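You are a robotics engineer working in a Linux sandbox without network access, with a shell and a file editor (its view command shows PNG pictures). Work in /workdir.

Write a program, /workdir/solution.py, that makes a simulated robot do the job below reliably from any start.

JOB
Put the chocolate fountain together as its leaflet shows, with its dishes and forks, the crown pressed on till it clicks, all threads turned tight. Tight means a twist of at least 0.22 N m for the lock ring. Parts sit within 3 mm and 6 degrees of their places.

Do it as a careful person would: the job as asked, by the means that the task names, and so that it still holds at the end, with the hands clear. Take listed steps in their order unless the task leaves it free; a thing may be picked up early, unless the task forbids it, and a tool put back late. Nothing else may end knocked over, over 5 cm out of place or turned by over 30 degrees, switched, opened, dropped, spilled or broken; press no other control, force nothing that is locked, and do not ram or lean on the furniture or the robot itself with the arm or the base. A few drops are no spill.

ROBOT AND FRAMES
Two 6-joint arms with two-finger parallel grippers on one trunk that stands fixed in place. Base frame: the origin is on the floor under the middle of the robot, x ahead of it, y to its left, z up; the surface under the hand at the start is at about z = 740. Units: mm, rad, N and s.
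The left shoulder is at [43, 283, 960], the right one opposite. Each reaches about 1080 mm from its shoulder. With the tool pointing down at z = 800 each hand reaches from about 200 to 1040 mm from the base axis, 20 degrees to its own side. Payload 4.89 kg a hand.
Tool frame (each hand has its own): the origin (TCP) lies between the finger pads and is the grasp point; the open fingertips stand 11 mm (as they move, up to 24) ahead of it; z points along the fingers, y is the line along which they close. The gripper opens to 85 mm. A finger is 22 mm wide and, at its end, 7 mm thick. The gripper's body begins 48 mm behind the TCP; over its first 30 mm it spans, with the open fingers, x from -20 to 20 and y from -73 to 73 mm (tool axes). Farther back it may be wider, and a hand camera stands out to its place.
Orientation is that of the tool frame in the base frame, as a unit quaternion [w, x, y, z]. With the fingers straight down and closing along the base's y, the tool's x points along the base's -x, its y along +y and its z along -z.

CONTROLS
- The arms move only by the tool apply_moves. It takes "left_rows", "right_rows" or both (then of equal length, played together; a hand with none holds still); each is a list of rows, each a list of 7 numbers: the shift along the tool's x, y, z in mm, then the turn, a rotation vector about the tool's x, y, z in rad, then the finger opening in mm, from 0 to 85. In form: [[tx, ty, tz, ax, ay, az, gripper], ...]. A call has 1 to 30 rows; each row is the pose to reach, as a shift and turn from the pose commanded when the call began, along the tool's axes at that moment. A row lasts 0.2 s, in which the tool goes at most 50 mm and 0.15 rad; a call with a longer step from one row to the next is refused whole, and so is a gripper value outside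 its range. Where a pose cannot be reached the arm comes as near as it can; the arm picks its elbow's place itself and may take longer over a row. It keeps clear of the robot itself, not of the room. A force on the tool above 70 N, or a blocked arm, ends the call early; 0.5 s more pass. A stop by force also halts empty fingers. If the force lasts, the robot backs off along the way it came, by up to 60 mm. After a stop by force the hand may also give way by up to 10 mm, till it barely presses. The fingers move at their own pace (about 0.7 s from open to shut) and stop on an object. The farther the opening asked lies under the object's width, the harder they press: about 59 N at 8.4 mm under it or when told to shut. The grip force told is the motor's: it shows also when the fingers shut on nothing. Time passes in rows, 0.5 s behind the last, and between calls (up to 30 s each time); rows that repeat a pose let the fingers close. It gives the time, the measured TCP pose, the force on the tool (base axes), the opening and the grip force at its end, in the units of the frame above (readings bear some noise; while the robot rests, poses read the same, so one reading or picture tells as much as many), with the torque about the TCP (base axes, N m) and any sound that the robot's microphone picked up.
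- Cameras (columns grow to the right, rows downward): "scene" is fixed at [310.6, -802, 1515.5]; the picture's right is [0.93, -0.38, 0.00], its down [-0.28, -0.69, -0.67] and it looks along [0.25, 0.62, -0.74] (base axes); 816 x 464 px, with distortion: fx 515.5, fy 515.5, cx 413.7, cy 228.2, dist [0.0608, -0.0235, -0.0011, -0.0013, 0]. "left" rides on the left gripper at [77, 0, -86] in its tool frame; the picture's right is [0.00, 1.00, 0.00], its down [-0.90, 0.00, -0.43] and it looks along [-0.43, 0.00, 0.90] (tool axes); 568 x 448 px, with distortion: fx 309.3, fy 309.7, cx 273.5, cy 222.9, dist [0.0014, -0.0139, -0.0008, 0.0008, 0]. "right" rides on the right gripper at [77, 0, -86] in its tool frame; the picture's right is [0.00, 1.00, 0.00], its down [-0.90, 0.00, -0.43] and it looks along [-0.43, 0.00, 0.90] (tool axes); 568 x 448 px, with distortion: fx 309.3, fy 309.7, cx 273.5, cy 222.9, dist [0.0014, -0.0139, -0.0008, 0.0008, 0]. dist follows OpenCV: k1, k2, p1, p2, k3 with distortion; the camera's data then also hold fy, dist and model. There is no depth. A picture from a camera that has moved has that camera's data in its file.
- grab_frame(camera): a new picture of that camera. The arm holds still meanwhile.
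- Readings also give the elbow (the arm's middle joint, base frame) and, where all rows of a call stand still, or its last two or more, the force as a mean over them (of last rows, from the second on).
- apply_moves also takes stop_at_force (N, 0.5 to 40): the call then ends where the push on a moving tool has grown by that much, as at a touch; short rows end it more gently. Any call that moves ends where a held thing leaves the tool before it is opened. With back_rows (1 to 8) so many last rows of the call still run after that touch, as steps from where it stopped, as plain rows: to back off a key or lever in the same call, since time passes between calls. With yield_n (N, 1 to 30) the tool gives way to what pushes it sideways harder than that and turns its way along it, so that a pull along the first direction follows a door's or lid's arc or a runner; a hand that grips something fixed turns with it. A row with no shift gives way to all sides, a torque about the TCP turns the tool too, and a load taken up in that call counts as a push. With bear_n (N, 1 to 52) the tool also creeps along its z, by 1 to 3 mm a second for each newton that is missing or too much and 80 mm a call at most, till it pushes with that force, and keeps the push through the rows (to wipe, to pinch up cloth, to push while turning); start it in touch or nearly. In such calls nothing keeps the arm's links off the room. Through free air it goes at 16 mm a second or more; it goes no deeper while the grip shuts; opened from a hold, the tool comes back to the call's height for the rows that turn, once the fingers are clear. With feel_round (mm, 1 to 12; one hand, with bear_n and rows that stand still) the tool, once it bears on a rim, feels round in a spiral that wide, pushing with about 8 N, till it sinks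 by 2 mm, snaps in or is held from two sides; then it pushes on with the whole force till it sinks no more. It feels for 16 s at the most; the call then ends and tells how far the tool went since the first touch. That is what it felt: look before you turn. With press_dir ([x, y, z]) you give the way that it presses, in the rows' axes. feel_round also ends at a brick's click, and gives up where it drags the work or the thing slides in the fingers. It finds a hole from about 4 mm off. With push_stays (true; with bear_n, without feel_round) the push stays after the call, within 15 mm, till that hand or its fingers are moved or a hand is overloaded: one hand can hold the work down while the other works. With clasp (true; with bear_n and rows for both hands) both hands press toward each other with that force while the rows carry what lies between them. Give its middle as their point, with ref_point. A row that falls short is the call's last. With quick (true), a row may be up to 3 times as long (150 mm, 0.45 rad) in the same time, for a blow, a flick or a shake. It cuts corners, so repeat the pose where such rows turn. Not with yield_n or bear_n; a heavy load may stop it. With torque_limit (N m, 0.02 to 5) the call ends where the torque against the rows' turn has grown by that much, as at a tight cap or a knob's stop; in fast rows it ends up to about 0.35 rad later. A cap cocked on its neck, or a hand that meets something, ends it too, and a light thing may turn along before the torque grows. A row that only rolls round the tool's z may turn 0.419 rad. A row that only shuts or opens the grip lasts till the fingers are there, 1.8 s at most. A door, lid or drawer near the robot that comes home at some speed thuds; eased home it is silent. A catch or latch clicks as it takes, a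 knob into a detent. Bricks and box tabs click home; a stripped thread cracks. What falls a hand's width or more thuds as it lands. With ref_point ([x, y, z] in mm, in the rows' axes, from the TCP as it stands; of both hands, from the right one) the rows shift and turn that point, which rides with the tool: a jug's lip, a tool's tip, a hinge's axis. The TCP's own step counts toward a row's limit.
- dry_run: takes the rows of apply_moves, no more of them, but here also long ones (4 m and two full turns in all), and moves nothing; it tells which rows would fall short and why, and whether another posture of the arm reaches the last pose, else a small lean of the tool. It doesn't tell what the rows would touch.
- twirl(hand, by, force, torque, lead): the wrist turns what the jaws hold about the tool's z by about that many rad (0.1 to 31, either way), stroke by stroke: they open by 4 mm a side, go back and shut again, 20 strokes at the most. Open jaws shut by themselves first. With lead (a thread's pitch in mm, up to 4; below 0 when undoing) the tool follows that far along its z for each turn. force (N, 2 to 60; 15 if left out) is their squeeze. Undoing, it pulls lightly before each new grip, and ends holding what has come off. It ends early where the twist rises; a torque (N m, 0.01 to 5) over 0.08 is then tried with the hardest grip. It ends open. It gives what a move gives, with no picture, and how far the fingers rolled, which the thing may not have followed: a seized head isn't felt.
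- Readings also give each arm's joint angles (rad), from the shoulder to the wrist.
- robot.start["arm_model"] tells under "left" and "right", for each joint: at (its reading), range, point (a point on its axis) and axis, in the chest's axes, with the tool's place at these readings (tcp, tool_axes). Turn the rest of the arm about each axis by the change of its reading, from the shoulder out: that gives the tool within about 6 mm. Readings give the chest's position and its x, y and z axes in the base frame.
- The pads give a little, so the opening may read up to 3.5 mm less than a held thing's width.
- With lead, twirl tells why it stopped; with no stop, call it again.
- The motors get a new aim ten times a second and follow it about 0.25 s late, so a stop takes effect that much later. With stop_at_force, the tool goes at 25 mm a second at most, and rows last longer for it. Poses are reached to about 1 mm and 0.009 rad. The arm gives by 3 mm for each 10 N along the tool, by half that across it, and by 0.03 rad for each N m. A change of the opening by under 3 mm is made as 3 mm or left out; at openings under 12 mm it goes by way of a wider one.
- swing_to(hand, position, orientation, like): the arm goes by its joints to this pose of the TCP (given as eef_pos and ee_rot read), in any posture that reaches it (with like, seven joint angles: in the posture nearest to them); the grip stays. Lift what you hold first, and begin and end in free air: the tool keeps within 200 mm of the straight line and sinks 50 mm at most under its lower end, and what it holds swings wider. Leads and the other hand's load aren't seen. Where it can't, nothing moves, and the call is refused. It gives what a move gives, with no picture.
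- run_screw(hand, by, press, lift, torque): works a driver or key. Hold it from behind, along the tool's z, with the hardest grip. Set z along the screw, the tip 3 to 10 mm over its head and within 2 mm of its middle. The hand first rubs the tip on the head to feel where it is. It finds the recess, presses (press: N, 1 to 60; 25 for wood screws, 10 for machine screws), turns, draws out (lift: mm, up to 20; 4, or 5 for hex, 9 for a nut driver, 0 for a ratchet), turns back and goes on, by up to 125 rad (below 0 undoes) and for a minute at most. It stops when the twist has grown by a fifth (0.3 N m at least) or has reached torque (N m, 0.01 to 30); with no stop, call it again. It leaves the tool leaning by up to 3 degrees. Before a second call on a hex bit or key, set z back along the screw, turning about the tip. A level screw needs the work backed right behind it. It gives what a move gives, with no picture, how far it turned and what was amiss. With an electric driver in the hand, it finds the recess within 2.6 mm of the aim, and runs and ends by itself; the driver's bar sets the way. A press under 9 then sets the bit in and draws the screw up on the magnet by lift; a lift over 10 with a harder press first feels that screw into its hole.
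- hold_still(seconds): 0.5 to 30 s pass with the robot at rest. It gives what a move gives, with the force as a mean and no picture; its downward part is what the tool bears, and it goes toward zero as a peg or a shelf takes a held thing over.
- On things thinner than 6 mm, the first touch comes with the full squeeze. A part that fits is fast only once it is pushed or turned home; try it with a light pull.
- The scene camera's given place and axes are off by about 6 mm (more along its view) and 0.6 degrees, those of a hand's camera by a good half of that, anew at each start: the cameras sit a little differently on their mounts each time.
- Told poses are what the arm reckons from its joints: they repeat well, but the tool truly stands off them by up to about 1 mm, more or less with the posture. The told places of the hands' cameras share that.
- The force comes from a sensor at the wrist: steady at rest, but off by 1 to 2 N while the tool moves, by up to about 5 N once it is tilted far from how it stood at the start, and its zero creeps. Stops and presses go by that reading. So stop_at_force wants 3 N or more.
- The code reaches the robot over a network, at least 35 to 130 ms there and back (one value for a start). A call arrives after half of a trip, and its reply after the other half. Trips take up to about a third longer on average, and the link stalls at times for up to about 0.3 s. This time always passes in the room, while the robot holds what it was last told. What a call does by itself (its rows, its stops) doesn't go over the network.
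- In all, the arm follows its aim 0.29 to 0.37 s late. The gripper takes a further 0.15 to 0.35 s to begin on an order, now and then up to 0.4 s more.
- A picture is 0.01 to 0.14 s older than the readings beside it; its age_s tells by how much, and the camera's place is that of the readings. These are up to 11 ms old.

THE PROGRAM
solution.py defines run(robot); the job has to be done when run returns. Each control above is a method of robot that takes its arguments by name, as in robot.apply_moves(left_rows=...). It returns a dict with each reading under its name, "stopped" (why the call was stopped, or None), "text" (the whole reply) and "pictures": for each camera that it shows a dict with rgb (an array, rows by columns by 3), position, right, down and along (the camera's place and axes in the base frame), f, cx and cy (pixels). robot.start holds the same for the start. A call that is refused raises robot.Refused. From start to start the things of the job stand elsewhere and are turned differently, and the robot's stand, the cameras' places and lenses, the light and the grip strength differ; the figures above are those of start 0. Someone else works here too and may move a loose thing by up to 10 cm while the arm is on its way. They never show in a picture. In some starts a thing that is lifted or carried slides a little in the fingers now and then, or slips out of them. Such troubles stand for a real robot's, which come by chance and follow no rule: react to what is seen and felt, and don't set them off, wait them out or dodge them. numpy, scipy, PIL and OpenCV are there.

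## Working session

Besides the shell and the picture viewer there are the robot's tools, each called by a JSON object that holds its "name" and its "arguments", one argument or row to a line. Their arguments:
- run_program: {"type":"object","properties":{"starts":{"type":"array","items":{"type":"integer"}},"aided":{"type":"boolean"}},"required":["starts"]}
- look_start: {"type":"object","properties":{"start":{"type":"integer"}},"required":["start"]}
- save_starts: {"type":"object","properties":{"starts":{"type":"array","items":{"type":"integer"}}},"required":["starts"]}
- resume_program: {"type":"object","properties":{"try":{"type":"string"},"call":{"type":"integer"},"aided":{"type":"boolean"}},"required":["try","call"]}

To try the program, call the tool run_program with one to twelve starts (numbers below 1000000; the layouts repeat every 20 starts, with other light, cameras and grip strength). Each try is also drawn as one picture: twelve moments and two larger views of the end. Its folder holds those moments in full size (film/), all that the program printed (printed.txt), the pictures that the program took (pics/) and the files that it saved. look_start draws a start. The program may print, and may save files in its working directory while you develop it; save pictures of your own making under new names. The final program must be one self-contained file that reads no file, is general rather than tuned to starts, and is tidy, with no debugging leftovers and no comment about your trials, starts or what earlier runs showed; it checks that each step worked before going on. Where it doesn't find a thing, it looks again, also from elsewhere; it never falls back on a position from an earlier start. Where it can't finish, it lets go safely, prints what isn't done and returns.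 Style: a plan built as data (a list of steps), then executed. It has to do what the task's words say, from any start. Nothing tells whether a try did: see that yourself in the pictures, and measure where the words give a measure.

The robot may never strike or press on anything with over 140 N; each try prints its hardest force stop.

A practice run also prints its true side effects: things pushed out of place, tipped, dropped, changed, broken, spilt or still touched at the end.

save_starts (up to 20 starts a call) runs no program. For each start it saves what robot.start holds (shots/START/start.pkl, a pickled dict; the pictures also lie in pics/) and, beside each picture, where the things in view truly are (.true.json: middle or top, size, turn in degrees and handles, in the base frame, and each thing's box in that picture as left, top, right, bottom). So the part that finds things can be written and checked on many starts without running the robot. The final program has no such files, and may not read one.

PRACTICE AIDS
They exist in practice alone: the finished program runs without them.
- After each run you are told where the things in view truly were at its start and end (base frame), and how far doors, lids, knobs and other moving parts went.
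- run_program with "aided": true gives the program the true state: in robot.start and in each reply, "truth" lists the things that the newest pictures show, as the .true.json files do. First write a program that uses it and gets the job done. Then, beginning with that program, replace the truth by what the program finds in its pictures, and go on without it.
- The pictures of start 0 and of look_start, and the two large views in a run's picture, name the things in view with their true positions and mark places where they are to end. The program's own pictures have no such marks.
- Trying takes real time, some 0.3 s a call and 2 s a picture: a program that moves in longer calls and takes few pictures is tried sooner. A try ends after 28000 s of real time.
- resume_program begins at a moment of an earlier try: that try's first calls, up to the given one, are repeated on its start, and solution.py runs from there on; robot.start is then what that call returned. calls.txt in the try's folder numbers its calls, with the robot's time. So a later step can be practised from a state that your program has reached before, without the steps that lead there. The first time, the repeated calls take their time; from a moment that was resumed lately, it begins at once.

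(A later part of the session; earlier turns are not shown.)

```bash
cd /workdir && cat src/c_vision.py
```

```text
# ---------------------------------------------------------------- the gripper

def fingertip(opening):
    """How far the fingertips stand ahead of the TCP."""
    return np.interp(opening, [0, 13, 30, 45, 56, 70, 85], [24, 24.3, 23.7, 21.6, 19.8, 16.4, 11])


def gripper_boxes(opening):
    """The fingers' links and the palm in the tool frame, each as a centre pose and half sizes."""
    y, z = opening / 2, fingertip(opening)
    knuckle = np.interp(opening, [0, 85], [56, 66])
    links = [((y + 3.75, z - 38), (y + 3.75, z), 11, 3.75),
             ((y + 10, z - 38), (y + 9, z - 14), 9, 4.5),
             ((y + 28, z - 54), (y + 9, z - 31), 13.5, 7),
             ((12.7, -77), (y + 11, z - 40), 19.5, 6.5),
             ((knuckle, -92), (y + 25, z - 45), 13.5, 6.5),
             ((15, -100), (15, -49), 18, 15)]
    boxes = []
    for (start, end, width, thickness), side in itertools.product(links, (-1, 1)):
        start, end = np.array([[0, side * start[0], start[1]], [0, side * end[0], end[1]]])
        along = unit(end - start)
        boxes.append((Pose((start + end) / 2, np.c_[[1, 0, 0], np.cross(along, [1, 0, 0]), along]),
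                      np.array([width, thickness, length(end - start) / 2])))
    return boxes


# ---------------------------------------------------------------- seeing

def ramp(values, low, high):
    return np.clip((values - low) / (high - low), 0, 1)


def blur(image, sigma):
    return cv2.GaussianBlur(image, (0, 0), sigma)


def told_pose(picture):
    axes = np.array([picture['right'], picture['down'], picture['along']], float).T
    return Pose(picture['position'], turn(turn_vector(axes)))


class Mount:
    """How a camera is told to sit on its tool, and how it truly sits in that told frame."""

    def __init__(self, told):
        self.told, self.pose = told, Pose()


class View:
    """One picture of a hand camera, made ready for matching."""

    def __init__(self, picture, opening, mount):
        self.told, self.mount = told_pose(picture), mount
        self.tool = self.told @ mount.told.inverse()
        self.focus = np.array([picture['f'], picture.get('fy', picture['f'])], float)
        self.centre = np.array([picture['cx'], picture['cy']], float)
        self.size = np.array(picture['rgb'].shape[1::-1])
        matrix = np.r_[np.c_[np.diag(self.focus), self.centre], [UP]]
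        maps = cv2.initUndistortRectifyMap(matrix, np.array(picture.get('dist', [0.0] * 5), float), None,
                                           matrix, tuple(map(int, self.size)), cv2.CV_32FC1)
        self.rgb = cv2.remap(np.asarray(picture['rgb'], np.float32), *maps, cv2.INTER_CUBIC,
                             borderMode=cv2.BORDER_REPLICATE).clip(0, 255)
        self.image = blur(self.rgb, 0.7)
        self.free_depth = self._hand_depth(opening)
        self._edge_fields()
        self._tints()

    @property
    def camera(self):
        return self.told @ self.mount.pose

    def _hand_depth(self, opening):
        """For each pixel, how far the camera sees before its own hand is in the way."""
        u, v = np.meshgrid(np.arange(1.5, self.size[0], 4), np.arange(1.5, self.size[1], 4))
        camera = self.tool.inverse() @ self.camera
        rays = np.dstack([(np.dstack([u, v]) - self.centre) / self.focus, np.ones_like(u)]) @ camera.R.T
        depth = np.full(u.shape, np.inf)
        for box, half in gripper_boxes(opening):
            ends = np.sort([(side * (half + 1) - box.inner(camera.p)) / (rays @ box.R + 1e-9)
                            for side in (-1, 1)], 0)
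            enter, leave = ends[0].max(-1), ends[1].min(-1)
            depth = np.where((enter < leave) & (enter > 0), np.minimum(depth, enter), depth)
        depth = cv2.erode(np.minimum(depth, 1e4).astype(np.float32), np.ones((3, 3)))
        depth = cv2.resize(depth, tuple(map(int, self.size)), interpolation=cv2.INTER_NEAREST)
        depth[:3] = depth[-3:] = depth[:, :3] = depth[:, -3:] = 0
        return depth

    def _edge_fields(self):
        """Edge strength (0 to 1) with twice the edge normal's angle, as complex numbers."""
        gain = 60 / (blur(self.image, 2.5) + 25)
        dx, dy = (cv2.Sobel(self.image, cv2.CV_32F, *order, scale=1 / 8) * gain for order in ((1, 0), (0, 1)))
        energy = (dx * dx + dy * dy).mean(2)
        self.noise = max(np.sqrt(np.percentile(energy[self.free_depth > 500], 30)), 0.25)
        scale = cv2.dilate(energy, np.ones((3, 3))) + 0.1 * blur(energy, 3) + (2 * self.noise + 0.9) ** 2
        doubled = np.dstack([(dx * dx - dy * dy).mean(2), 2 * (dx * dy).mean(2)]) / scale[..., None]
        self.fields = [blur(doubled, sigma).view(np.complex64)[..., 0] for sigma in (0.5, 1.2, 3.0)]

    def _tints(self):
        red, green, blue = np.moveaxis(np.log(blur(self.rgb, 0.8) + 8), -1, 0)
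        grey = (np.abs(red - green) < 0.2) & (np.abs(green - blue) < 0.25) & (self.free_depth > 500)
        grey &= green > np.percentile(green, 20)
        warm, yellow, light = (a - (np.median(a[grey]) if grey.any() else 0)
                               for a in (red - green, green - blue, green))
        self.tints = {name: (tint * 255).astype(np.uint8) for name, tint in {
            'red': ramp(warm, 0.3, 0.55) * ramp(yellow - 0.45 * warm, 0.12, -0.02),
            'orange': ramp(warm, 0.25, 0.45) * ramp(yellow, 0.15, 0.3),
            'dark': ramp(light, -0.35, -0.65) * ramp(warm, 0.45, 0.25),
            'white': ramp(cv2.dilate(light, np.ones((5, 5))), 0.0, 0.25) * ramp(np.hypot(warm, yellow), 0.3, 0.2),
            'gleam': cv2.dilate(ramp(cv2.morphologyEx(light, cv2.MORPH_TOPHAT, np.ones((13, 13))), 0.08, 0.2),
                                np.ones((3, 3))),
            'grey': ramp(np.hypot(warm, yellow), 0.4, 0.25),
            'busy': np.abs(self.fields[1]) > 0.3,
        }.items()}

    def project(self, points):
        """Pixels and depths of points of the base frame."""
        local = self.camera.inner(points)
        depth = np.maximum(local[..., 2], 1.0)
        return local[..., :2] / depth[..., None] * self.focus + self.centre, depth

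    def locate(self, points):
        """Flat pixel indices of points, and which of them the camera can see."""
        pixels, depth = self.project(points)
        pixels = np.clip(pixels + 0.5, 0, self.size - 1).astype(np.int32)
        index = pixels[..., 1] * self.size[0] + pixels[..., 0]
        return index, (depth > 20) & (depth < self.free_depth.ravel()[index])

    def tangents(self, points, directions):
        return unit(self.project(points + directions * 0.1)[0] - self.project(points)[0])

    def agreement(self, points, tangents, level):
        """How well the picture shows an edge along each tangent (-1 to 1), and where it can tell."""
        index, seen = self.locate(points)
        phase = (tangents[..., 1] + 1j * tangents[..., 0]) ** 2
        return (self.fields[level].ravel()[index] * phase).real * seen, seen

    def edges_of(self, thing, covers=()):
        """Points and directions of a thing's edges that are in sight, and their share of all."""
        eye = self.camera.p
        edges = thing.shape.edges_from(thing.pose.inner(eye))
        points, directions = thing.pose.outer(edges[:, :3]), edges[:, 3:] @ thing.pose.R.T
        seen = self.locate(points)[1]
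        covers = [cover for cover in covers if cover is not thing]
        if covers:
            seen[seen] = unhidden(points[seen], eye, lambda p: distance_to(covers, p))
        return points[seen], directions[seen], seen.mean()

    def nearest_edges(self, pixels, tangents, reach):
        """Offsets across each tangent to the likeliest edge within reach, and whether there is one."""
        normals = tangents[:, ::-1] * [-1, 1]
        steps = np.arange(-reach - 1, reach + 1.01, 0.25)
        across = pixels[:, None] + normals[:, None] * steps[:, None]
        profile = np.mean([cv2.remap(self.image, (across + tangents[:, None] * side).astype(np.float32), None,
                                     cv2.INTER_LINEAR, borderMode=cv2.BORDER_REPLICATE)
                           for side in (-1.5, 0, 1.5)], 0)
        profile *= 60 / (profile.mean(1, keepdims=True) + 25)
        slope, steps = length(profile[:, 4:] - profile[:, :-4]) / np.sqrt(3), steps[2:-2]
        inner, enough = slope[:, 1:-1], 1.5 * self.noise + 0.6
        merit = np.minimum(inner, 5 * enough) * (inner >= slope[:, 2:]) * (inner >= slope[:, :-2])
        best = (merit * np.exp(-0.5 * (steps[1:-1] / reach) ** 2)).argmax(1) + 1
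        peak = slope[np.arange(len(best)), best]
        weights = np.maximum(slope - 0.6 * peak[:, None], 0) * (np.abs(steps - steps[best, None]) < 1.3)
        return normals, weights @ steps / (weights.sum(1) + 1e-9), merit.max(1) > enough


def match(thing, views, covers=()):
    """How well the pictures show the thing (about 0.5 and more if they do), and how much of it."""
    total = coverage = 0.0
    for view in views:
        points, directions, share = view.edges_of(thing, covers)
        if len(points):
            total += share * view.agreement(points, view.tangents(points, directions), 0)[0].mean()
            coverage += share
    return total / max(coverage, 1e-6), coverage


def likeliest(motions, thing, view, covers=()):
    """The motions, sorted by how well the picture would show the thing's edges after each."""
    points, directions = (rows[::3] for rows in view.edges_of(thing, covers)[:2])

    def support(motion):
        moved = motion.outer(points)
        return view.agreement(moved, view.tangents(moved, directions @ motion.R.T), 1)[0].sum()

    return sorted(motions, key=support, reverse=True)


def fit(things, views, spread, axes=np.eye(3), covers=(), reaches=(4, 3, 2, 1.5, 1.5), calibrate=False):
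    """Moves things, as one body, till their edges lie on those in the pictures.

    spread tells how far they may be off: three shifts along the given axes and three turns about
    them. With calibrate, the cameras' mounts are fitted too.
    """
    mounts = list({id(view.mount): view.mount for view in views}.values()) if calibrate else []
    spread = np.r_[spread, np.tile([2.5, 2.5, 2.5, 0.004, 0.004, 0.004], len(mounts))] + 1e-6
    moved = np.zeros(len(spread))
    for reach in reaches:
        pivot, rows, offsets = things[0].middle, [np.zeros((0, len(spread)))], [np.zeros(0)]
        for view, thing in itertools.product(views, things):
            points, directions, _ = view.edges_of(thing, [*covers, *things])
            if len(points) < 5:
                continue
            camera, pixels = view.camera, view.project(points)[0]
            normals, offset, found = view.nearest_edges(pixels, view.tangents(points, directions), reach)
            local, scaled = camera.inner(points), normals * view.focus
            slopes = np.c_[scaled, -(scaled * local[:, :2]).sum(1) / local[:, 2]] / local[:, 2:]
            world, row = slopes @ camera.R.T, np.zeros((len(points), len(spread)))
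            row[:, :6] = np.c_[world @ axes, np.cross(points - pivot, world) @ axes]
            if calibrate:
                first = 6 + 6 * mounts.index(view.mount)
                row[:, first:first + 6] = -np.c_[slopes, np.cross(local, slopes)]
            rows.append(row[found])
            offsets.append(offset[found])
        rows, offsets, step = np.vstack(rows), np.concatenate(offsets), np.zeros(len(spread))
        for _ in range(4):
            weights = 0.5 / (1 + ((offsets - rows @ step) / (reach / 3)) ** 2)
            step = np.linalg.solve(rows.T @ (rows * weights[:, None]) + np.diag(spread ** -2),
                                   rows.T @ (offsets * weights) - moved / spread ** 2)
        moved += step
        motion = Pose(pivot + axes @ step[:3], turn(axes @ step[3:6])) @ Pose(-pivot)
        for thing in things:
            thing.pose = motion @ thing.pose
        for mount, change in zip(mounts, step[6:].reshape(-1, 6)):
            mount.pose = mount.pose @ Pose(change[:3], turn(change[3:]))


def tint_share(views, spots, pose, shifts=np.zeros((1, 3)), slack=0):
    """How far the pictures show the spots' tints, for the pose moved by each of the shifts."""
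    total, count = np.full(len(shifts), 1e-3), np.full(len(shifts), 1e-3)
    for view, (name, spot) in itertools.product(views, spots):
        tint = cv2.dilate(view.tints[name], np.ones((slack, slack))) if slack else view.tints[name]
        index, seen = view.locate(pose.outer(spot) + shifts)
        total += tint.ravel()[index] / 255 * seen
        count += seen
    return total / count * ((count > 0.5) | (not spots))


def merit(thing, views, covers=()):
    """How sure it is that the thing is there, by its edges, its tints and how much of it is seen."""
    quality, coverage = match(thing, views, covers)
    return quality * coverage / (coverage + 0.5) * tint_share(views, thing.shape.spots, thing.pose)[0]


def scan(shape, rests, views, low, high, taken=(), step=4.0, level=1, count=8):
    """Tries a shape in its resting poses all over a patch of the table; gives the likeliest."""
    x, y = np.meshgrid(np.arange(low[0], high[0], step), np.arange(low[1], high[1], step))
    grid = np.c_[x.ravel(), y.ravel(), np.full(x.size, TABLE)]
    trials, sieved = [], {}
    for rest in rests:
        mark = rest.outer(shape.mark[1])
        key = tuple(mark.round())
        if key not in sieved:
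            places = grid[distance_to(taken, grid + mark) > 0]
            sieved[key] = places[tint_share(views, [shape.mark], rest, places, slack=27) > 0.6]
        tinted = tint_share(views, shape.spots, rest, sieved[key])
        places, tinted = sieved[key][tinted > 0.5], tinted[tinted > 0.5]
        cells = np.floor(places[:, :2] / 70) @ [1000, 1]
        for cell in np.unique(cells):
            here = places[cells == cell]
            pose, shifts = rest + here.mean(0), here - here.mean(0)
            total, coverage = np.zeros(len(here)), np.full(len(here), 0.5)
            for view in views:
                edges = shape.sketch_from(pose.inner(view.camera.p))
                points = pose.outer(edges[:, :3])
                if view.locate(points)[1].mean() > 0.1:
                    tangents = view.tangents(points, edges[:, 3:] @ pose.R.T)
                    values, seen = view.agreement(points + shifts[:, None], tangents, level)
                    total += values.mean(1)
                    coverage += seen.mean(1)
            scores = total / coverage * tinted[cells == cell]
            trials += [(scores[i], pose + shifts[i]) for i in np.argsort(-scores)[:3]]
    things, apart = [], max(4 * step, shape.radius / 2)
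    for _, pose in sorted(trials, key=lambda trial: -trial[0]):
        thing = Thing(shape, pose)
        if len(things) < count and all(length(thing.middle - other.middle) > apart for other in things):
            things.append(thing)
    return things


def search(shape, rests, views, low, high, known=(), step=4.0, count=6):
    """Things of this shape on a patch of the table, each with its merit, the surest first."""
    coarse = shape in (BASE, LEAFLET)
    found = []
    for thing in scan(shape, rests, views, low, high, known, step, 2 if coarse else 1, count):
        fit([thing], views, [10, 10, 0, 0, 0, 0.1 if thing.pose.lean > 0.1 else 1], covers=known,
            reaches=(8, 5, 3, 2) if coarse else (3, 2, 1.5))
        if not any(overlap(thing, other) for other in known):
            found.append((merit(thing, views, known), thing))
    return sorted(found, key=lambda entry: -entry[0])


def overlap(thing, other):
    """Whether two things would take the same room on the table."""
    if thing.shape is LEAFLET or other.shape in (BASE, LEAFLET):
        return (other.distance(thing.pose.outer(thing.shape.hull[::7])) < -3).mean() > 0.03
    first, second = (t.pose.outer(np.outer(np.linspace(0.1, 0.9, 9), UP) * t.shape.height)[:, :2]
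                     for t in (thing, other))
    return length(first[:, None] - second).min() < 0.6 * (thing.shape.radius + other.shape.radius)


class Cloud:
    """An obstacle made of balls of one radius."""

    def __init__(self, centres, radius):
        self.tree, self.radius = cKDTree(np.vstack([centres, [[0, 0, -1e4]]])), radius

    def distance(self, points):
        reach = self.tree.query(points, distance_upper_bound=FAR + self.radius)[0]
        return np.minimum(reach - self.radius, FAR)


def colour_votes(views, points):
    """In how many of the pictures each point looks coloured, and in how many grey."""
    coloured, grey = np.zeros((2, *points.shape[:-1]))
    for view in views:
        index, seen = view.locate(points)
        tinted = cv2.erode(view.tints['grey'], np.ones((5, 5))).ravel()[index] < 128
        coloured += seen & tinted
        grey += seen & ~tinted
    return coloured, grey


def lattice(*axes):
    return np.stack(np.meshgrid(*axes, indexing='ij'), -1).astype(float)


def find_front(views):
    """The x from which on the grey table top is seen, and not the floor."""
    points = lattice(range(250, 450, 5), range(-400, 400, 20), [TABLE])
    coloured, grey = (votes.sum((1, 2)) for votes in colour_votes(views, points))
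    return points[grey <= coloured, 0, 0, 0].max(initial=250) + 15


def find_clutter(views, known, low, high):
    """Other things on the table: the room that looks coloured from every side and is no part."""
    cells = lattice(np.arange(low[0], high[0], 9), np.arange(low[1], high[1], 9), TABLE + np.arange(6, 160, 10))
    coloured, grey = colour_votes(views, cells)
    solid = (coloured >= 2) & (grey <= 0.2 * coloured)
    solid[solid] = distance_to(known, cells[solid]) > 14
    return Cloud(cells[np.logical_and.accumulate(solid, -1)], 6)
```

```bash
cd /workdir && cat src/d_arm.py
```

```text
# ---------------------------------------------------------------- the arms

class Setback(Exception):
    """Something went otherwise than planned; the step has to look anew and try again."""


class Impasse(Exception):
    """The job can't go on."""


def gripper_balls(opening):
    """The hand as balls (x, y, z, radius) in the tool frame, and how many of them are the pads."""
    groups = []
    for box, half in gripper_boxes(opening):
        radius = half.min()
        grid = [np.linspace(radius - h, h - radius, int(np.ceil((h - radius) / radius - 0.2)) + 1) for h in half]
        centres = box.outer(list(itertools.product(*grid)))
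        groups.append(np.c_[centres, np.full(len(centres), radius)])
    housing = [(0, 0, z, 42) for z in range(-120, -300, -30)]
    camera = [(82, 0, -97, 26), (50, 0, -105, 22), (-42, 0, -100, 24)]
    return np.vstack(groups + [housing, camera]), sum(map(len, groups[:4]))


def attitude_angles(R):
    """Yaw, pitch and roll of tool axes; the inverse of attitude."""
    flipped = R @ attitude(0)
    yaw = np.arctan2(flipped[1, 0] - flipped[0, 1], flipped[0, 0] + flipped[1, 1])
    swing = turn_vector(turn(-UP * yaw) @ flipped)
    return np.array([yaw, -swing[1], swing[0]])


def between(start, goal, step, twist=0.14):
    """Poses on the straight way from start (left out) to goal."""
    shift, swing = goal.p - start.p, turn_vector(goal.R @ start.R.T)
    count = max(1, int(np.ceil(max(length(shift) / step, length(swing) / twist))))
    return [Pose(start.p + shift * k / count, turn(swing * k / count) @ start.R) for k in range(1, count + 1)]


class Arm:
    """One arm with its gripper and camera."""

    def __init__(self, robot, side):
        self.robot, self.side, self.sign = robot, side, 1 if side == 'left' else -1
        self.shoulder = np.array(robot.start['chest position']) + [60, 420 * self.sign, 0]
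        self.home = Pose([420, 520 * self.sign, 1100], attitude(0))
        self.opening = 85.0
        self.held = None  # the Thing in the fingers, its pose in the tool frame
        self.clicked = False  # whether a snap was heard since the last grasp
        self.retreat = None  # the pose to go back to while the hand is among things
        self.read(robot.start)
        self.aim, self.readings = self.tool, 3
        self.mount = Mount(self.tool.inverse() @ told_pose(robot.start['pictures'][side]))

    def read(self, reply):
        w, x, y, z = reply[self.side + '_ee_rot']
        self.tool = Pose(reply[self.side + '_eef_pos'], Rotation.from_quat([x, y, z, w]).as_matrix())
        self.width = reply[self.side + '_width']

    def follow(self, reply, aim):
        """Keeps track of the commanded pose, from which the rows count; aim is None if it is unknown."""
        self.read(reply)
        known = aim is not None and length(self.tool.p - aim.p) < 3
        aim = aim or self.aim
        self.readings = self.readings + 1 if known else 1
        swing = turn_vector(self.tool.R @ aim.R.T)
        share = 1 if length(swing) > 0.02 else min(1 / self.readings, 0.2)
        self.aim = Pose(aim.p + (self.tool.p - aim.p) / self.readings, turn(swing * share) @ aim.R)

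    def play(self, poses, **options):
        """Moves through the poses; tells whether the call was stopped by a touch or by a slide."""
        for first in range(0, len(poses), 30):
            batch = poses[first:first + 30]
            steps = [self.aim.inverse() @ pose for pose in batch]
            rows = np.array([[*step.p, *turn_vector(step.R), self.opening] for step in steps])
            reply = self.robot.apply_moves(**{self.side + '_rows': rows.tolist()}, **options)
            self.follow(reply, None if reply['stopped'] or 'bear_n' in options else batch[-1])
            self.clicked |= 'snap' in reply['text']
            said(self, reply, options)  #dev
            if self.lost_load():
                raise Setback(f'the {self.held.shape.name} slipped out of the fingers')
            if reply['stopped']:
                if not options and 'left the tool' not in reply['stopped']:
                    raise Setback(f'a move was stopped: {reply["stopped"]}')
                return True
        return False

    def lost_load(self):
        return self.held and self.width < self.held.shape.width - min(4, self.held.shape.width / 2)

    def glide(self, goal, step=20):
        if all(self.play(between(self.aim, goal, step)) for _ in range(4)):
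            raise Setback('the arm keeps being stopped')

    def creep(self, goal, force=8):
        """Goes slowly toward goal, till it gets there or touches something."""
        return self.play(between(self.aim, goal, 4, 0.02), stop_at_force=force)

    def bear_down(self, force, **options):
        self.play([self.aim] * 3, bear_n=force, press_dir=(-UP @ self.aim.R).tolist(), **options)

    def set_fingers(self, opening):
        self.opening = float(np.clip(opening, 0, 85))
        self.play([self.aim] * 2)

    def look(self):
        reply = self.robot.grab_frame(camera=self.side)
        view = View(reply['pictures'][self.side], self.width, self.mount)
        note('TOOLDIFF', view.tool.p - self.tool.p) if length(view.tool.p - self.tool.p) > 1.2 else None  #dev
        self.tool = view.tool
        shot(self, view, reply)  #dev
        return view

    def posture(self, places, axes):
        """For tool poses: the arm's spare reach, its last joint's angle, and balls round its links."""
        along = axes[:, :, 2]
        wrist = places - 242 * along
        out = wrist - self.shoulder
        heading = np.arctan2(out[:, 1], out[:, 0]) + self.sign * np.arcsin(134 / np.maximum(length(out[:, :2]), 135))
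        side = np.c_[-np.sin(heading), np.cos(heading), 0 * heading]
        ahead = unit(np.cross(along, side))
        bend = wrist - 100 * ahead
        forearm_end = bend + 134 * self.sign * side
        span = forearm_end - self.shoulder
        stretch = np.clip(length(span), 100, 816)[:, None]
        part = (stretch ** 2 + 425 ** 2 - 392 ** 2) / (2 * stretch)
        elbow = self.shoulder + unit(span) * part + np.cross(unit(span), side) * np.sqrt(425 ** 2 - part ** 2)
        spare = np.min([812 - length(span), length(out[:, :2]) - 260, np.minimum(bend, wrist)[:, 0] - 90,
                        (0.92 - np.abs((along * side).sum(1))) * 400], 0)
        roll = np.arctan2((ahead * axes[:, :, 1]).sum(1), -(ahead * axes[:, :, 0]).sum(1))
        links = [(bend - 25 * ahead, wrist, 4), (forearm_end + 25 * self.sign * side, bend, 5), (elbow, forearm_end, 10)]
        return spare, roll, np.concatenate([np.linspace(a, b, n, axis=1) for a, b, n in links], 1)

    def balls(self, poses, opening, load=None):
        """For tool poses: centres and radii of balls round hand, load and arm, pads first; and posture."""
        hand, pads = gripper_balls(opening)
        if load:
            hull = load.pose.outer(load.shape.hull[::max(1, len(load.shape.hull) // 150)])
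            hand = np.vstack([hand, np.c_[hull, np.zeros(len(hull))]])
        places, axes = np.array([pose.p for pose in poses]), np.array([pose.R for pose in poses])
        spare, roll, links = self.posture(places, axes)
        centres = np.concatenate([places[:, None] + hand[:, :3] @ axes.transpose(0, 2, 1), links], 1)
        return centres, np.r_[hand[:, 3], np.full(links.shape[1], 47.0)], pads, spare, roll


# ---------------------------------------------------------------- choosing poses and ways

ROLL_LIMIT = 2.9
AMPLE = FAR - 12


class Plane:
    """Everything beyond a plane, as an obstacle: the table top or the wall."""

    def __init__(self, normal, offset):
        self.normal, self.offset = np.array(normal, float), offset

    def distance(self, points):
        return points @ self.normal - self.offset


def gaps(obstacle, centres, radii):
    """The free room between each ball and an obstacle, up to AMPLE. Large balls are probed near their skin."""
    distance, large = obstacle.distance(centres), radii > 12
    probes = np.vstack([np.eye(3), -np.eye(3)]) * (radii[large] - 12)[:, None, None]
    room = np.where(distance < FAR - 1, distance - radii, AMPLE)
    skin = obstacle.distance(centres[..., large, None, :] + probes).min(-1) - 12
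    room[..., large] = np.minimum(room[..., large], skin)
    return np.minimum(room, AMPLE)


def crowding(room, scale):
    """A cost that is 1 in touch and nil with ample room."""
    return np.exp(-room / scale) - np.exp(-AMPLE / scale)


def strain(arm, poses, rise, opening, obstacles, target=None, load=None):
    """How ill each pose, and the way straight down to it from rise above, suits the arm.

    Under 1 is easy; inf is out of reach or in collision. The pads may touch the target.
    """
    cost = np.zeros(len(poses))
    for lift in sorted({rise, *np.arange(0, rise, 30)}, reverse=True):
        live = np.flatnonzero(np.isfinite(cost))
        if not len(live):
            break
        centres, radii, pads, spare, roll = arm.balls([poses[i] + UP * lift for i in live], opening, load)
        here = np.where((spare > 0) & (np.abs(roll) < ROLL_LIMIT), 2 * np.exp(-np.abs(spare) / 25)
                        + np.exp((np.abs(roll) - ROLL_LIMIT) * 4) + 0.03 * np.abs(roll), np.inf)
        able = np.isfinite(here)
        for obstacle in obstacles:
            room = gaps(obstacle, centres[able], radii)
            tips, rest = room[:, :pads].min(1), room[:, pads:].min(1)
            if obstacle is target:
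                here[able] += 10 * crowding(rest, 2.5)
            elif isinstance(obstacle, Cloud):
                here[able] += 10 * crowding(np.minimum(tips, rest), 8)
            else:
                here[able] += np.where(rest > 1, 10 * crowding(rest, 7), np.inf)
                if not isinstance(obstacle, Plane):
                    here[able] += np.where(tips > 0, 5 * crowding(tips, 2.5), np.inf)
        cost[live] = np.maximum(cost[live], here)
    return cost


def route(start, goal, stops, swing):
    """Poses from start by way of the stops to goal; the tool turns between the first and last stop."""
    places = np.array([start.p, *stops, goal.p])
    legs = length(np.diff(places[1:-1], axis=0)) + 1
    shares = np.r_[0, 0, np.cumsum(legs) / legs.sum(), 1]
    angles, poses = attitude_angles(start.R), []
    for a, b, low, high in zip(places, places[1:], shares, shares[1:]):
        count = int(np.ceil(max(length(b - a) / 35, np.abs(swing).sum() * (high - low) / 0.14)))
        poses += [Pose(a + (b - a) * k, attitude(*(angles + swing * (low + (high - low) * k))))
                  for k in np.arange(1, count + 1) / max(count, 1)]
    return poses or [goal]


def find_way(arm, goal, obstacles, margin=22):
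    """The shortest of some simple ways to goal that keeps the margin, else the one with most room."""
    def room(poses):
        centres, radii, _, spare, roll = arm.balls(poses, arm.width, arm.held)
        if spare.min() < least_spare or np.abs(np.diff(roll)).max(initial=0) > 1:
            return -np.inf
        return min(gaps(obstacle, centres, radii).min() for obstacle in obstacles)

    start = arm.aim
    least_spare = min(0, arm.balls([start, goal], arm.width)[3].min() - 1)
    margin = min(margin, room([start]) - 1, room([goal]) - 1)
    short = attitude_angles(goal.R) - attitude_angles(start.R)
    short[0] = wrap(short[0])
    swings = [short, short - [np.copysign(2 * np.pi, short[0]), 0, 0]]
    ways = []
    for top in max(start.p[2], goal.p[2]) + np.array([0, 40, 80, 130, 190, 260]):
        for z0, z1 in itertools.product({start.p[2], top}, {goal.p[2], top}):
            first, last = np.r_[start.p[:2], z0], np.r_[goal.p[:2], z1]
            ways.append([first, last])
            ways += [[first, np.r_[(first + last)[:2] / 2 + 130 * np.array([np.cos(a), np.sin(a)]), top], last]
                     for a in circle(6)]
    ways.sort(key=lambda stops: length(np.diff([start.p, *stops, goal.p], axis=0)).sum() + 60 * len(stops))
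    best = (-np.inf, None)
    for stops, swing in itertools.product(ways, swings):
        poses = route(start, goal, stops, swing)
        best = max(best, (room([start] + poses), poses), key=lambda entry: entry[0])
        if best[0] >= margin:
            break
    note('way', round(best[0], 1), round(margin, 1), len(best[1] or [])) if best[0] < 15 or not _D['save'] else None  #dev
    if best[0] < min(margin, 4):
        raise Setback('there is no free way for the arm')
    return best[1]


def pinch(point, yaw, pitch, depth, width):
    """The tool pose whose pads, shut to width, lie round a point and reach depth below it."""
    slope, side = np.tan(abs(pitch)) + 1e-6, 1 if pitch >= 0 else -1
    behind = depth * slope
    ahead = min(depth / slope, 22 / np.cos(pitch) - behind)
    corner = point - UP * depth - side * (ahead - behind) / 2 * np.array([np.cos(yaw), np.sin(yaw), 0])
    R = attitude(yaw, pitch)
    return Pose(corner - R @ [11 * side, 0, fingertip(width)], R)


def grips(thing):
    """Ways to take a part, as (cost, tool poses); the poses of a way differ by a turn about its axis."""
    part, pose = thing.shape, thing.pose
    low, high = part.band
    if pose.lean > 0.6:
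        point, yaw = pose.outer(UP * (low + high) / 2), np.arctan2(pose.axis[1], pose.axis[0])
        depth = min(point[2] - TABLE - 1.2, 9)
        for pitch, flip in itertools.product((0.6, 0.785, 0.95), (0, 1)):
            tool = pinch(point, yaw + flip * np.pi, pitch if flip else -pitch, depth, part.width)
            yield 2 * abs(pitch - 0.785) + 2 * flip, [tool]
        return
    if part is BASIN:
        tools = []
        for side in (-1, 1):
            R = attitude(0, 0, -0.4 * side)
            tools.append((0, Pose(np.array([0, 66 * side, low]) - R[:, 2] * fingertip(part.width), R)))
    else:
        tools = [(1.5 * abs(pitch) + 0.3 * (pitch < 0), pinch(UP * (low + high) / 2, 0, pitch, (high - low) / 2, part.width))
                 for pitch in (0, 0.25, 0.45, 0.6, 0.75, 0.9, 1.05, -0.3, -0.55, -0.75, -0.95)]
    upright = Pose(pose.p, righting(pose.axis).T)
    for cost, tool in tools:
        yield cost, [upright @ Pose(R=turn(UP * yaw)) @ tool for yaw in circle(24)]


def righting(axis):
    """The least turn that sets an axis upright."""
    return turn(unit(np.cross(axis, UP)) * np.arccos(np.clip(axis[2], -1, 1)))


def carrying(tool, load, place, spin=0.0):
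    """The pose, turned by spin from the nearest to tool, that holds the load upright with its foot at place."""
    R = turn(UP * spin) @ righting(tool.R @ load.pose.axis) @ tool.R
    return Pose(place - R @ load.pose.p, R)
```

```bash
cd /workdir && head -c 29000 src/e_job.py
```

```text
# ---------------------------------------------------------------- the job

SEEN = 0.2  # the merit from which a thing counts as seen
FLAT = [8, 8, 0, 0, 0, 0.06]  # how a thing that stands on the table may be off


@dataclass(frozen=True)
class Seat:
    """Where a part belongs."""
    part: Part
    foot: tuple  # in the frame of the fountain's base
    entry: float  # from how far above that it has to come straight down
    proud: float = 0.0  # how much higher it may stay till it is turned or pressed home


class Job:
    """The robot, what it knows of the table, and what it can do there."""

    def __init__(self, robot):
        self.robot = robot
        self.arms = [Arm(robot, 'left'), Arm(robot, 'right')]
        self.base, self.leaflets, self.clutter = None, [], Cloud(np.zeros((0, 3)), 0)
        self.loose, self.fitted = [], {}
        self.corners = np.array([[250.0, -700], [1200, 600]])  # of the part of the table that is searched
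        self.floor = Plane(UP, TABLE + 170)  # the hands stay over this till the table is known

    # ------------------------------------------------------------ getting about

    @property
    def fountain(self):
        return [self.base, *self.fitted.values()] if self.base else []

    @property
    def things(self):
        return self.fountain + self.leaflets + self.loose

    @property
    def clicked(self):
        return any(arm.clicked for arm in self.arms)

    def obstacles(self, arm):
        other = self.arms[arm is self.arms[0]]
        parked = Cloud(other.balls([other.home], 85)[0][0], 50)
        return [self.floor, Plane([-1, 0, 0], -self.corners[1, 0]), self.clutter, parked, *self.things]

    def place_of(self, seat):
        return self.base.pose.outer(seat.foot)

    def travel(self, arm, goal):
        for other in self.arms:
            if other is not arm:
                self.park(other)
        for _ in range(3):
            arm.play(find_way(arm, goal, self.obstacles(arm)))
            if length(arm.tool.p - goal.p) < 3:
                return
        raise Setback('the arm fell short of its goal')

    def park(self, arm):
        if length(arm.aim.p - arm.home.p) > 10:
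            arm.opening = 85.0
            arm.play(find_way(arm, arm.home, [self.floor, self.clutter, *self.things]))

    def look_at(self, point, distance, earlier=()):
        """A picture of a point from a free side, well apart from the earlier views."""
        choices = []
        for arm in self.arms:
            tools, costs = [], []
            for yaw, pitch in itertools.product(circle(12), (-0.2, 0.1, 0.4)):
                sight = attitude(yaw, pitch) @ [-0.43, 0, 0.9]
                eye = point - sight * distance
                if unhidden(point[None] - sight * 30, eye, lambda p: distance_to(self.things, p))[0]:
                    tools.append(Pose(eye - attitude(yaw, pitch) @ [77, 0, -86], attitude(yaw, pitch)))
                    costs.append(length(tools[-1].p - arm.aim.p) / 600
                                 + sum(4 * np.exp(-length(eye - view.camera.p) / 120) for view in earlier))
            if tools:
                costs = costs + strain(arm, tools, 0, 85, [Plane(UP, TABLE + 150), *self.obstacles(arm)])
                choices.append((costs.min(), arm, tools[costs.argmin()]))
        cost, arm, tool = min(choices, key=lambda choice: choice[0], default=(np.inf, None, None))
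        if not np.isfinite(cost):
            raise Setback('there is no free place to look from')
        arm.opening = 85.0
        self.travel(arm, tool)
        return arm.look()

    def look_round(self, point, distance, earlier=(), count=2):
        views = []
        for _ in range(count):
            views.append(self.look_at(point, distance, [*earlier, *views]))
        return views

    # ------------------------------------------------------------ finding things

    def sweep(self, arm, again=0):
        """Pictures of the arm's half of the table from high above; from other places each time again."""
        outer, inner = (290, 20) if arm.side == 'left' else (-430, -130)
        views = []
        for x, y, pitch in ((450, outer, 0), (700, outer, 0.15), (700, inner, 0.15), (450, inner, 0)):
            yaw = (0, -0.6, 0.6)[again % 3]
            arm.opening = 85.0
            self.travel(arm, Pose([x - 30 * again, y + 130 * yaw, 1080], attitude(yaw, pitch + 0.05 * again)))
            views.append(arm.look())
        return views

    def find_base(self, views):
        rests = [Pose(R=turn(UP * yaw)) for yaw in circle(90)]
        found = search(BASE, rests, views, (330, -420), (980, 420), step=6, count=4)
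        note('base', [round(f[0], 2) for f in found])  #dev
        return found[0][1] if found and found[0][0] > SEEN else None

    def find_leaflets(self, views):
        rests = [Pose(R=turn(UP * yaw)) for yaw in np.arange(-0.35, 0.36, 0.035)]
        self.leaflets = []
        for score, thing in search(LEAFLET, rests, views, (600, -600), (1200, 1000), step=8):
            if score > SEEN and all(length(thing.pose.p - other.pose.p) > 380 for other in self.leaflets):
                self.leaflets.append(thing)
            note('leaflet', round(score, 2), thing.pose.p, thing in self.leaflets)  #dev

    def missing(self, part):
        return part.count - sum(thing.shape is part for thing in self.things)

    def find_parts(self, parts, views, corners, any_way=False):
        """Adds the missing parts that the pictures show to the loose things; gives doubtful ones."""
        found = []
        for part in filter(self.missing, parts):
            rests = list(part.rests(part.tilts if any_way else part.tilts[:1]))
            found += search(part, rests, views, *np.clip(corners, *self.corners), self.things,
                            count=4 + 3 * self.missing(part))
        found.sort(key=lambda entry: -entry[0])

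        def wanted(thing):
            return self.missing(thing.shape) and not any(overlap(thing, other) for other in self.loose)

        for score, thing in found:
            if score > SEEN and wanted(thing):
                self.loose.append(thing)
                note('found', thing.shape.name, round(score, 2), thing.middle, round(thing.pose.lean, 2), check=thing)  #dev
        return [thing for score, thing in found if score > SEEN / 3 and wanted(thing)]

    def inspect(self, doubtful):
        """Looks closely at things that may be missing parts."""
        for thing in doubtful[:5]:
            if self.missing(thing.shape):
                note('inspect', thing.shape.name, thing.middle)  #dev
                views = self.look_round(thing.middle, 260)
                self.find_parts([thing.shape], views, thing.middle[:2] + [[-60], [60]], any_way=True)

    def calibrate(self, arm, views):
        """Fits the arm's camera mount, and the base with it, to pictures of the base from all round."""
        for back, yaw, pitch in ((150, 0, 0.5), (0, 0, 0), (0, 1.9, 0), (0, -1.9, 0)):
            self.travel(arm, Pose(self.base.pose.p + [-back, 0, 210], attitude(yaw, pitch)))
            views.append(arm.look())
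        fit([self.base], views, FLAT, reaches=(10, 8, 6, 4, 3, 2, 1.5, 1.5), calibrate=True)
        note('calibrated', match(self.base, views), self.base.pose.p, arm.mount.pose.p)  #dev
        if match(self.base, views[-4:])[0] < 0.4:
            self.base, arm.mount.pose = None, Pose()
            raise Setback('the base is not where it was seen')

    def survey(self, attempt):
        """Finds the base, calibrates both cameras on it, and finds everything else."""
        views = []
        for arm in self.arms:
            own = self.sweep(arm, attempt)
            self.base = self.base or self.find_base(own)
            if not self.base:
                raise Setback('the base is not in sight')
            self.find_leaflets(views + own)
            self.calibrate(arm, own)
            views += own
        self.find_leaflets(views)
        self.corners[:, 0] = find_front(views), min((t.pose.p[0] for t in self.leaflets), default=970) + 230
        doubtful = self.find_parts(PARTS, views, self.corners)
        self.clutter = find_clutter(views, self.things, *self.corners)
        self.inspect(doubtful)
        for part in PARTS:
            self.hunt(part)
        self.floor = Plane(UP, TABLE)

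    def hunt(self, part, near=None):
        """Looks for a missing part: first round a place, if one is given, then all over the table."""
        views = []
        for _ in range(2):
            if near is not None and self.missing(part):
                views += self.look_round(np.r_[near[:2], TABLE + 20], 380, views)
                self.inspect(self.find_parts([part], views, near[:2] + [[-220], [220]], any_way=True))
        for again in (1, 2):
            if self.missing(part):
                views = views[-8:] + [view for arm in self.arms for view in self.sweep(arm, again)]
                self.inspect(self.find_parts(PARTS, views, self.corners, any_way=True))
        if self.missing(part):
            raise Impasse(f'the {part.name} is nowhere to be seen')

    def sight(self, thing, view):
        """Fits a loose thing to a close picture. If it isn't there, it is sought."""
        self.loose.remove(thing)
        part, mark = thing.shape, thing.pose.outer(thing.shape.mark[1])
        here = Pose(mark * [1, 1, 0] + UP * TABLE)
        spins = circle(1 if part.round else 12)
        rests = [here.inverse() @ thing.pose @ Pose(R=turn(UP * spin)) for spin in spins]
        found = search(part, rests, [view], mark[:2] - 9, mark[:2] + 9.1, self.things, step=1.5, count=2)
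        note('sight', part.name, [(round(s, 2), t.middle - thing.middle) for s, t in found], show=(view, [t for _, t in found[:1]]))  #dev
        if not found or found[0][0] < 0.8 * SEEN:
            self.hunt(part, mark)
            raise Setback(f'the {part.name} is not where it was')
        thing.pose = found[0][1].pose
        self.loose.append(thing)

    def shift_fountain(self, motion):
        for thing in self.fountain:
            thing.pose = motion @ thing.pose

    def sight_fountain(self, view, covers=(), swivel=0.0):
        """Fits the fountain, which may have turned by swivel, to a picture. If it is gone, it is sought."""
        before, covers = self.base.pose, [*covers, *self.fountain]
        turns = [before @ Pose(R=turn(UP * yaw)) @ before.inverse() for yaw in np.arange(-swivel, swivel + 0.001, 0.015)]
        self.shift_fountain(likeliest(turns, self.base, view, covers)[0])
        fit(self.fountain, [view], [2, 2, 0, 0, 0, 0.015], covers=covers)
        quality, coverage = match(self.base, [view], covers)
        note('fountain', round(quality, 2), round(coverage, 2), self.base.pose.p - before.p, round(np.degrees(turn_vector(self.base.pose.R @ before.R.T)[2]), 1))  #dev
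        if quality < 0.25 and coverage > 0.1:
            base = self.find_base(self.look_round(before.outer(UP * 230), 260, count=3))
            if not base:
                raise Setback('the base is not in sight')
            self.shift_fountain(base.pose @ self.base.pose.inverse())
            raise Setback('the fountain is not where it was')

    def sight_load(self, arm, view):
        """Fits the held part to a picture, as it may have slid or swung in the fingers."""
        part, start = arm.held.shape, view.tool @ arm.held.pose
        pads = view.tool @ Pose([0, 0, 12])
        slides = [pads @ Pose([x, 0, z], turn([0, swing, 0])) @ pads.inverse()
                  for x, z, swing in itertools.product(range(-12, 13, 2), range(-8, 17, 2), np.arange(-0.36, 0.37, 0.04))]
        found = []
        for pose in [start] + [slide @ start for slide in likeliest(slides, Thing(part, start), view)[:4]]:
            thing = Thing(part, pose)
            sway = 0.04 if part is BASIN else 0.012
            fit([thing], [view], [1.5, 1, 1, sway, 0.03, sway], view.tool.R)
            found.append((match(thing, [view])[0] + 0.03 * (pose is start), thing))
        quality, thing = max(found, key=lambda entry: entry[0])
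        note('load', [round(f[0], 2) for f in found], 'moved', (thing.pose.p - start.p) @ view.tool.R, np.degrees(turn_vector(thing.pose.R @ start.R.T) @ view.tool.R), show=(view, [thing, *self.fountain]), check=thing)  #dev
        if quality > SEEN:
            arm.held.pose = view.tool.inverse() @ thing.pose
        return Thing(part, view.tool @ arm.held.pose)

    # ------------------------------------------------------------ handling parts

    @staticmethod
    def gape(part):
        """The opening with which the fingers pass a part."""
        return part.width + (30 if part is BASIN else 14 if part is FORK else 22)

    @staticmethod
    def headroom(thing, tool):
        """How far over a grasp the fingertips are well clear of the thing."""
        top = thing.pose.outer(thing.shape.hull)[:, 2].max()
        return top + 30 - tool.outer([(x, y, 24) for x in (-11, 11) for y in (-20, 20)])[:, 2].min()

    def setting(self, arm, tool, load, seat):
        """The cost and the tool pose of the best way to set a load on its seat."""
        tools = [carrying(tool, load, self.place_of(seat), spin) for spin in circle(24)]
        obstacles = [obstacle for obstacle in self.obstacles(arm) if obstacle is not load.source]
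        costs = strain(arm, tools, seat.entry + 25, self.gape(load.shape), obstacles)
        costs += 0.05 * np.abs(wrap(circle(24)))
        return costs.min(), tools[costs.argmin()]

    def choose(self, things, seat, arms):
        """The best of these things to take for a seat, as (arm, thing, index of the way, of the pose)."""
        best = (np.inf, None)
        for arm, thing in itertools.product(arms, things):
            extra = 0.4 * (length(arm.aim.p - arm.home.p) < 10) + max(0, -arm.sign * thing.middle[1]) / 300
            for way, (cost, tools) in enumerate(grips(thing)):
                if cost + extra >= best[0]:
                    continue
                costs = strain(arm, tools, self.headroom(thing, tools[0]), self.gape(thing.shape),
                               self.obstacles(arm), target=thing)
                tool, cost = tools[costs.argmin()], cost + extra + costs.min()
                if cost < best[0]:
                    load = Thing(thing.shape, tool.inverse() @ thing.pose, thing)
                    cost += self.setting(arm, tool, load, seat)[0]
                    best = min(best, (cost, (arm, thing, way, costs.argmin())), key=lambda entry: entry[0])
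        if not best[1]:
            raise Impasse(f'there is no way to take the {seat.part.name}')
        note('choice', round(best[0], 2), best[1][0].side, best[1][1].middle, attitude_angles(list(grips(best[1][1]))[best[1][2]][1][best[1][3]].R))  #dev
        return best[1]

    def take(self, seat):
        """Picks up a part for the seat and gives the arm that holds it."""
        part = seat.part
        arm, thing, way, index = self.choose([t for t in self.loose if t.shape is part], seat, self.arms)

        def grasp():
            return list(grips(thing))[way][1][index]

        rise = UP * self.headroom(thing, grasp())
        arm.opening = self.gape(part)
        self.travel(arm, grasp() + rise)
        self.sight(thing, arm.look())
        arm.glide(grasp() + rise - UP * 12)
        arm.retreat = grasp() + rise
        if arm.creep(grasp(), 6) and arm.tool.p[2] - grasp().p[2] > 3:
            raise Setback(f'the hand met something on its way down to the {part.name}')
        self.sight(thing, arm.look())
        arm.set_fingers(part.width - 9)
        note('grip', arm.width, arm.tool.p - grasp().p)  #dev
        for each in self.arms:
            each.clicked = False
        if not -min(3.5, part.width / 2) < arm.width - part.width < 4:
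            raise Setback(f'the fingers did not get hold of the {part.name}')
        self.loose.remove(thing)
        arm.held = Thing(part, arm.tool.inverse() @ thing.pose, thing)
        if part is not BASIN:
            arm.held.pose.p[1] -= arm.held.pose.outer(UP * np.mean(part.band))[1]
        arm.glide(arm.aim + rise, step=12)
        arm.retreat = None
        return arm

    def lower(self, arm, seat):
        """Aims the held part at its seat and lets it down; tells whether it got there."""
        def tool(height):
            return carrying(arm.aim, arm.held, self.place_of(seat) + UP * height)

        def short():
            return (arm.tool @ arm.held.pose).p[2] - self.place_of(seat)[2] > seat.proud + 3

        for _ in range(3):
            view = arm.look()
            self.sight_fountain(view, [self.sight_load(arm, view)])
            goal = tool(seat.entry + 10)
            off = length((goal.p - arm.aim.p)[:2]) + 60 * length(turn_vector(goal.R @ arm.aim.R.T))
            arm.glide(goal if off < 3 else tool(seat.entry + 20), step=10)
            if off < 3:
                break
        arm.retreat = tool(seat.entry + 25)
        arm.creep(tool(-4))
        note('down', (arm.tool @ arm.held.pose).p - self.place_of(seat))  #dev
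        if short():
            arm.bear_down(12, feel_round=5)
            arm.creep(arm.aim + UP * (tool(-4).p[2] - arm.aim.p[2]))
            note('felt', (arm.tool @ arm.held.pose).p - self.place_of(seat))  #dev
        return not short()

    def let_go(self, arm):
        """Opens the fingers and gives the thing that they held, where it is now."""
        thing, arm.held = Thing(arm.held.shape, arm.tool @ arm.held.pose), None
        arm.set_fingers(self.gape(thing.shape))
        return thing

    def check(self, seat, thing, view):
        """Whether the picture shows the thing on its seat."""
        fit([thing], [view], [1.5, 1.5, 1.5, 0.02, 0.02, 0 if thing.shape.round else 0.3], covers=self.fountain)
        quality, coverage = match(thing, [view], self.fountain)
        off = thing.pose.p - self.place_of(seat)
        note('check', seat.part.name, round(quality, 2), round(coverage, 2), off, round(np.degrees(thing.pose.lean), 1), show=(view, [thing, *self.fountain]), check=thing)  #dev
        return quality > SEEN and length(off[:2]) < 4 and -4 < off[2] < seat.proud + 3.5 and thing.pose.lean < 0.1

    def assemble(self, attempt, seat):
        """Takes a part from the table and sets it on its seat."""
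        self.hunt(seat.part)
        arm = self.take(seat)
        cost, tool = self.setting(arm, arm.aim, arm.held, seat)
        self.travel(arm, tool + UP * (seat.entry + 25))
        for _ in range(4):
            if self.lower(arm, seat):
                break
            arm.glide(arm.retreat, step=8)
        else:
            raise Setback(f'the {seat.part.name} does not go onto its seat')
        thing = self.let_go(arm)
        arm.glide(arm.aim + UP * max(seat.entry + 25, self.headroom(thing, arm.aim)), step=12)
        arm.retreat = None
        if not self.check(seat, thing, arm.look()):
            raise Setback(f'the {seat.part.name} is not on its seat')
        self.fitted[seat] = thing

    def over(self, point, opening, rise):
        """Brings an arm, fingers down, to rise over the pose that has its fingertips at the point."""
        tools = [Pose(point + UP * fingertip(opening), attitude(yaw)) for yaw in (-0.6, 0, 0.6)]
        costs = [strain(arm, [tool + UP * 20 for tool in tools], rise, opening, self.obstacles(arm))
                 + length(arm.aim.p - point) / 500 for arm in self.arms]
        which, index = np.unravel_index(np.argmin(costs), np.shape(costs))
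        arm = self.arms[which]
        arm.opening = opening
        self.travel(arm, tools[index] + UP * rise)
        self.sight_fountain(arm.look())
        return arm

    def tighten(self, attempt, seat, torque):
        """Turns the lock ring down its thread till the twist reaches torque."""
        ring = self.fitted[seat]
        height = UP * (ring.pose.p[2] - self.place_of(seat)[2])
        arm = self.over(self.place_of(seat) + height + UP * 5, 66.0, 60)
        goal = Pose(self.place_of(seat) + height + UP * (4 + fingertip(RING.width)), arm.aim.R)
        arm.retreat = goal + UP * 60
        arm.glide(goal + UP * 30)
        arm.creep(goal)
        for _ in range(5):
            reply = self.robot.twirl(hand=arm.side, by=25, force=15, torque=torque, lead=2)
            arm.follow(reply, None)
            said(arm, reply, {'twirl': 1})  #dev
            if 'rose to the torque' in reply['text']:
                break
        tight = 'rose to the torque' in reply['text']
        ring.pose = Pose(self.place_of(seat))
        arm.glide(arm.aim + UP * 60, step=12)
        arm.retreat = None
        view = arm.look()
        self.sight_fountain(view, swivel=0.75)
        if not (tight and self.check(Seat(RING, seat.foot, 0), ring, view)):
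            raise Setback('the lock ring is not tight')

    def press(self, attempt, seat):
        """Presses the crown down by its rim till it clicks."""
        arm = self.over(self.place_of(seat) + UP * CROWN.height, 34.0, 40)
        goal = Pose(self.place_of(seat) + UP * (CROWN.height + fingertip(34)), arm.aim.R)
        arm.retreat = goal + UP * 40
        arm.glide(goal + UP * 15)
        arm.creep(goal - UP * 3, 5)
        for force in (25, 40, 52):
            if not self.clicked:
                arm.bear_down(force)
        arm.glide(arm.retreat, step=10)
        arm.retreat = None
        if not self.clicked:
            raise Setback('the crown has not clicked')

    def put_back(self, arm):
        """Sets the held part down where it was taken from."""
        source = arm.held.source
        goal = source.pose @ arm.held.pose.inverse()
        rise = UP * self.headroom(source, goal)
        self.travel(arm, goal + rise)
        arm.glide(goal + UP * 20)
        arm.creep(goal - UP * 5, 5)
        self.let_go(arm)
        self.loose.append(source)
        arm.glide(goal + rise, step=12)

    def recover(self):
        """After a setback: gets the hands empty and out into the open, and seeks what was dropped."""
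        for arm in self.arms:
            dropped = arm.held if arm.lost_load() else None
            if dropped:
                arm.held = None
            if arm.retreat:
                if not arm.held:
                    arm.set_fingers(min(max(arm.opening, arm.width + 12), 85))
                arm.glide(arm.retreat, step=10)
                arm.retreat = None
            if arm.held:
                self.put_back(arm)
            if dropped:
                self.hunt(dropped.shape, arm.tool.p)


# ---------------------------------------------------------------- the plan

RING_SEAT = Seat(RING, (0, 0, 65), entry=43, proud=9)
CROWN_SEAT = Seat(CROWN, (0, 0, 200.5), entry=12, proud=2.5)

PLAN = [
    ('find the base and the parts', Job.survey),
    *((f'dish {n} into its well', Job.assemble, Seat(DISH, (*well, 16), entry=12)) for n, well in enumerate(WELLS, 1)),
    ('basin over the boss', Job.assemble, Seat(BASIN, (0, 0, 62), entry=46)),
    ('lock ring onto the boss', Job.assemble, RING_SEAT),
    ('lock ring turned tight', Job.tighten, RING_SEAT, 0.32),
    ('auger onto the drive pin', Job.assemble, Seat(AUGER, (0, 0, 94), entry=14)),
    ('tower over the auger', Job.assemble, Seat(TOWER, (0, 0, 79), entry=129)),
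    ('large tier onto the tower', Job.assemble, Seat(LARGE_TIER, (0, 0, 101), entry=110)),
    ('medium tier onto the tower', Job.assemble, Seat(MEDIUM_TIER, (0, 0, 133), entry=78)),
    ('small tier onto the tower', Job.assemble, Seat(SMALL_TIER, (0, 0, 163), entry=48)),
    ('crown onto the tower', Job.assemble, CROWN_SEAT),
    ('crown pressed till it clicks', Job.press, CROWN_SEAT),
    *((f'fork {n} into its holder', Job.assemble, Seat(FORK, (*hole, 28), entry=56)) for n, hole in enumerate(HOLES, 1)),
]


def carry_out(job, action, arguments, attempts=6):
    for attempt in range(attempts):
        try:
            return action(job, attempt, *arguments)
        except Setback as setback:
            print(f'  {setback}')
            job.recover()
    raise Impasse(f'it failed {attempts} times')


def run(robot):
    job = Job(robot)
    watch(job)  #dev
    for index, (name, action, *arguments) in enumerate(PLAN):
        try:
            carry_out(job, action, arguments)
            print(f'done: {name}')
        except Impasse as reason:
            print(f'Stopped, as {reason}. Not done: ' + '; '.join(step[0] for step in PLAN[index:]))
            break
    for arm in job.arms:
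        job.park(arm)
```

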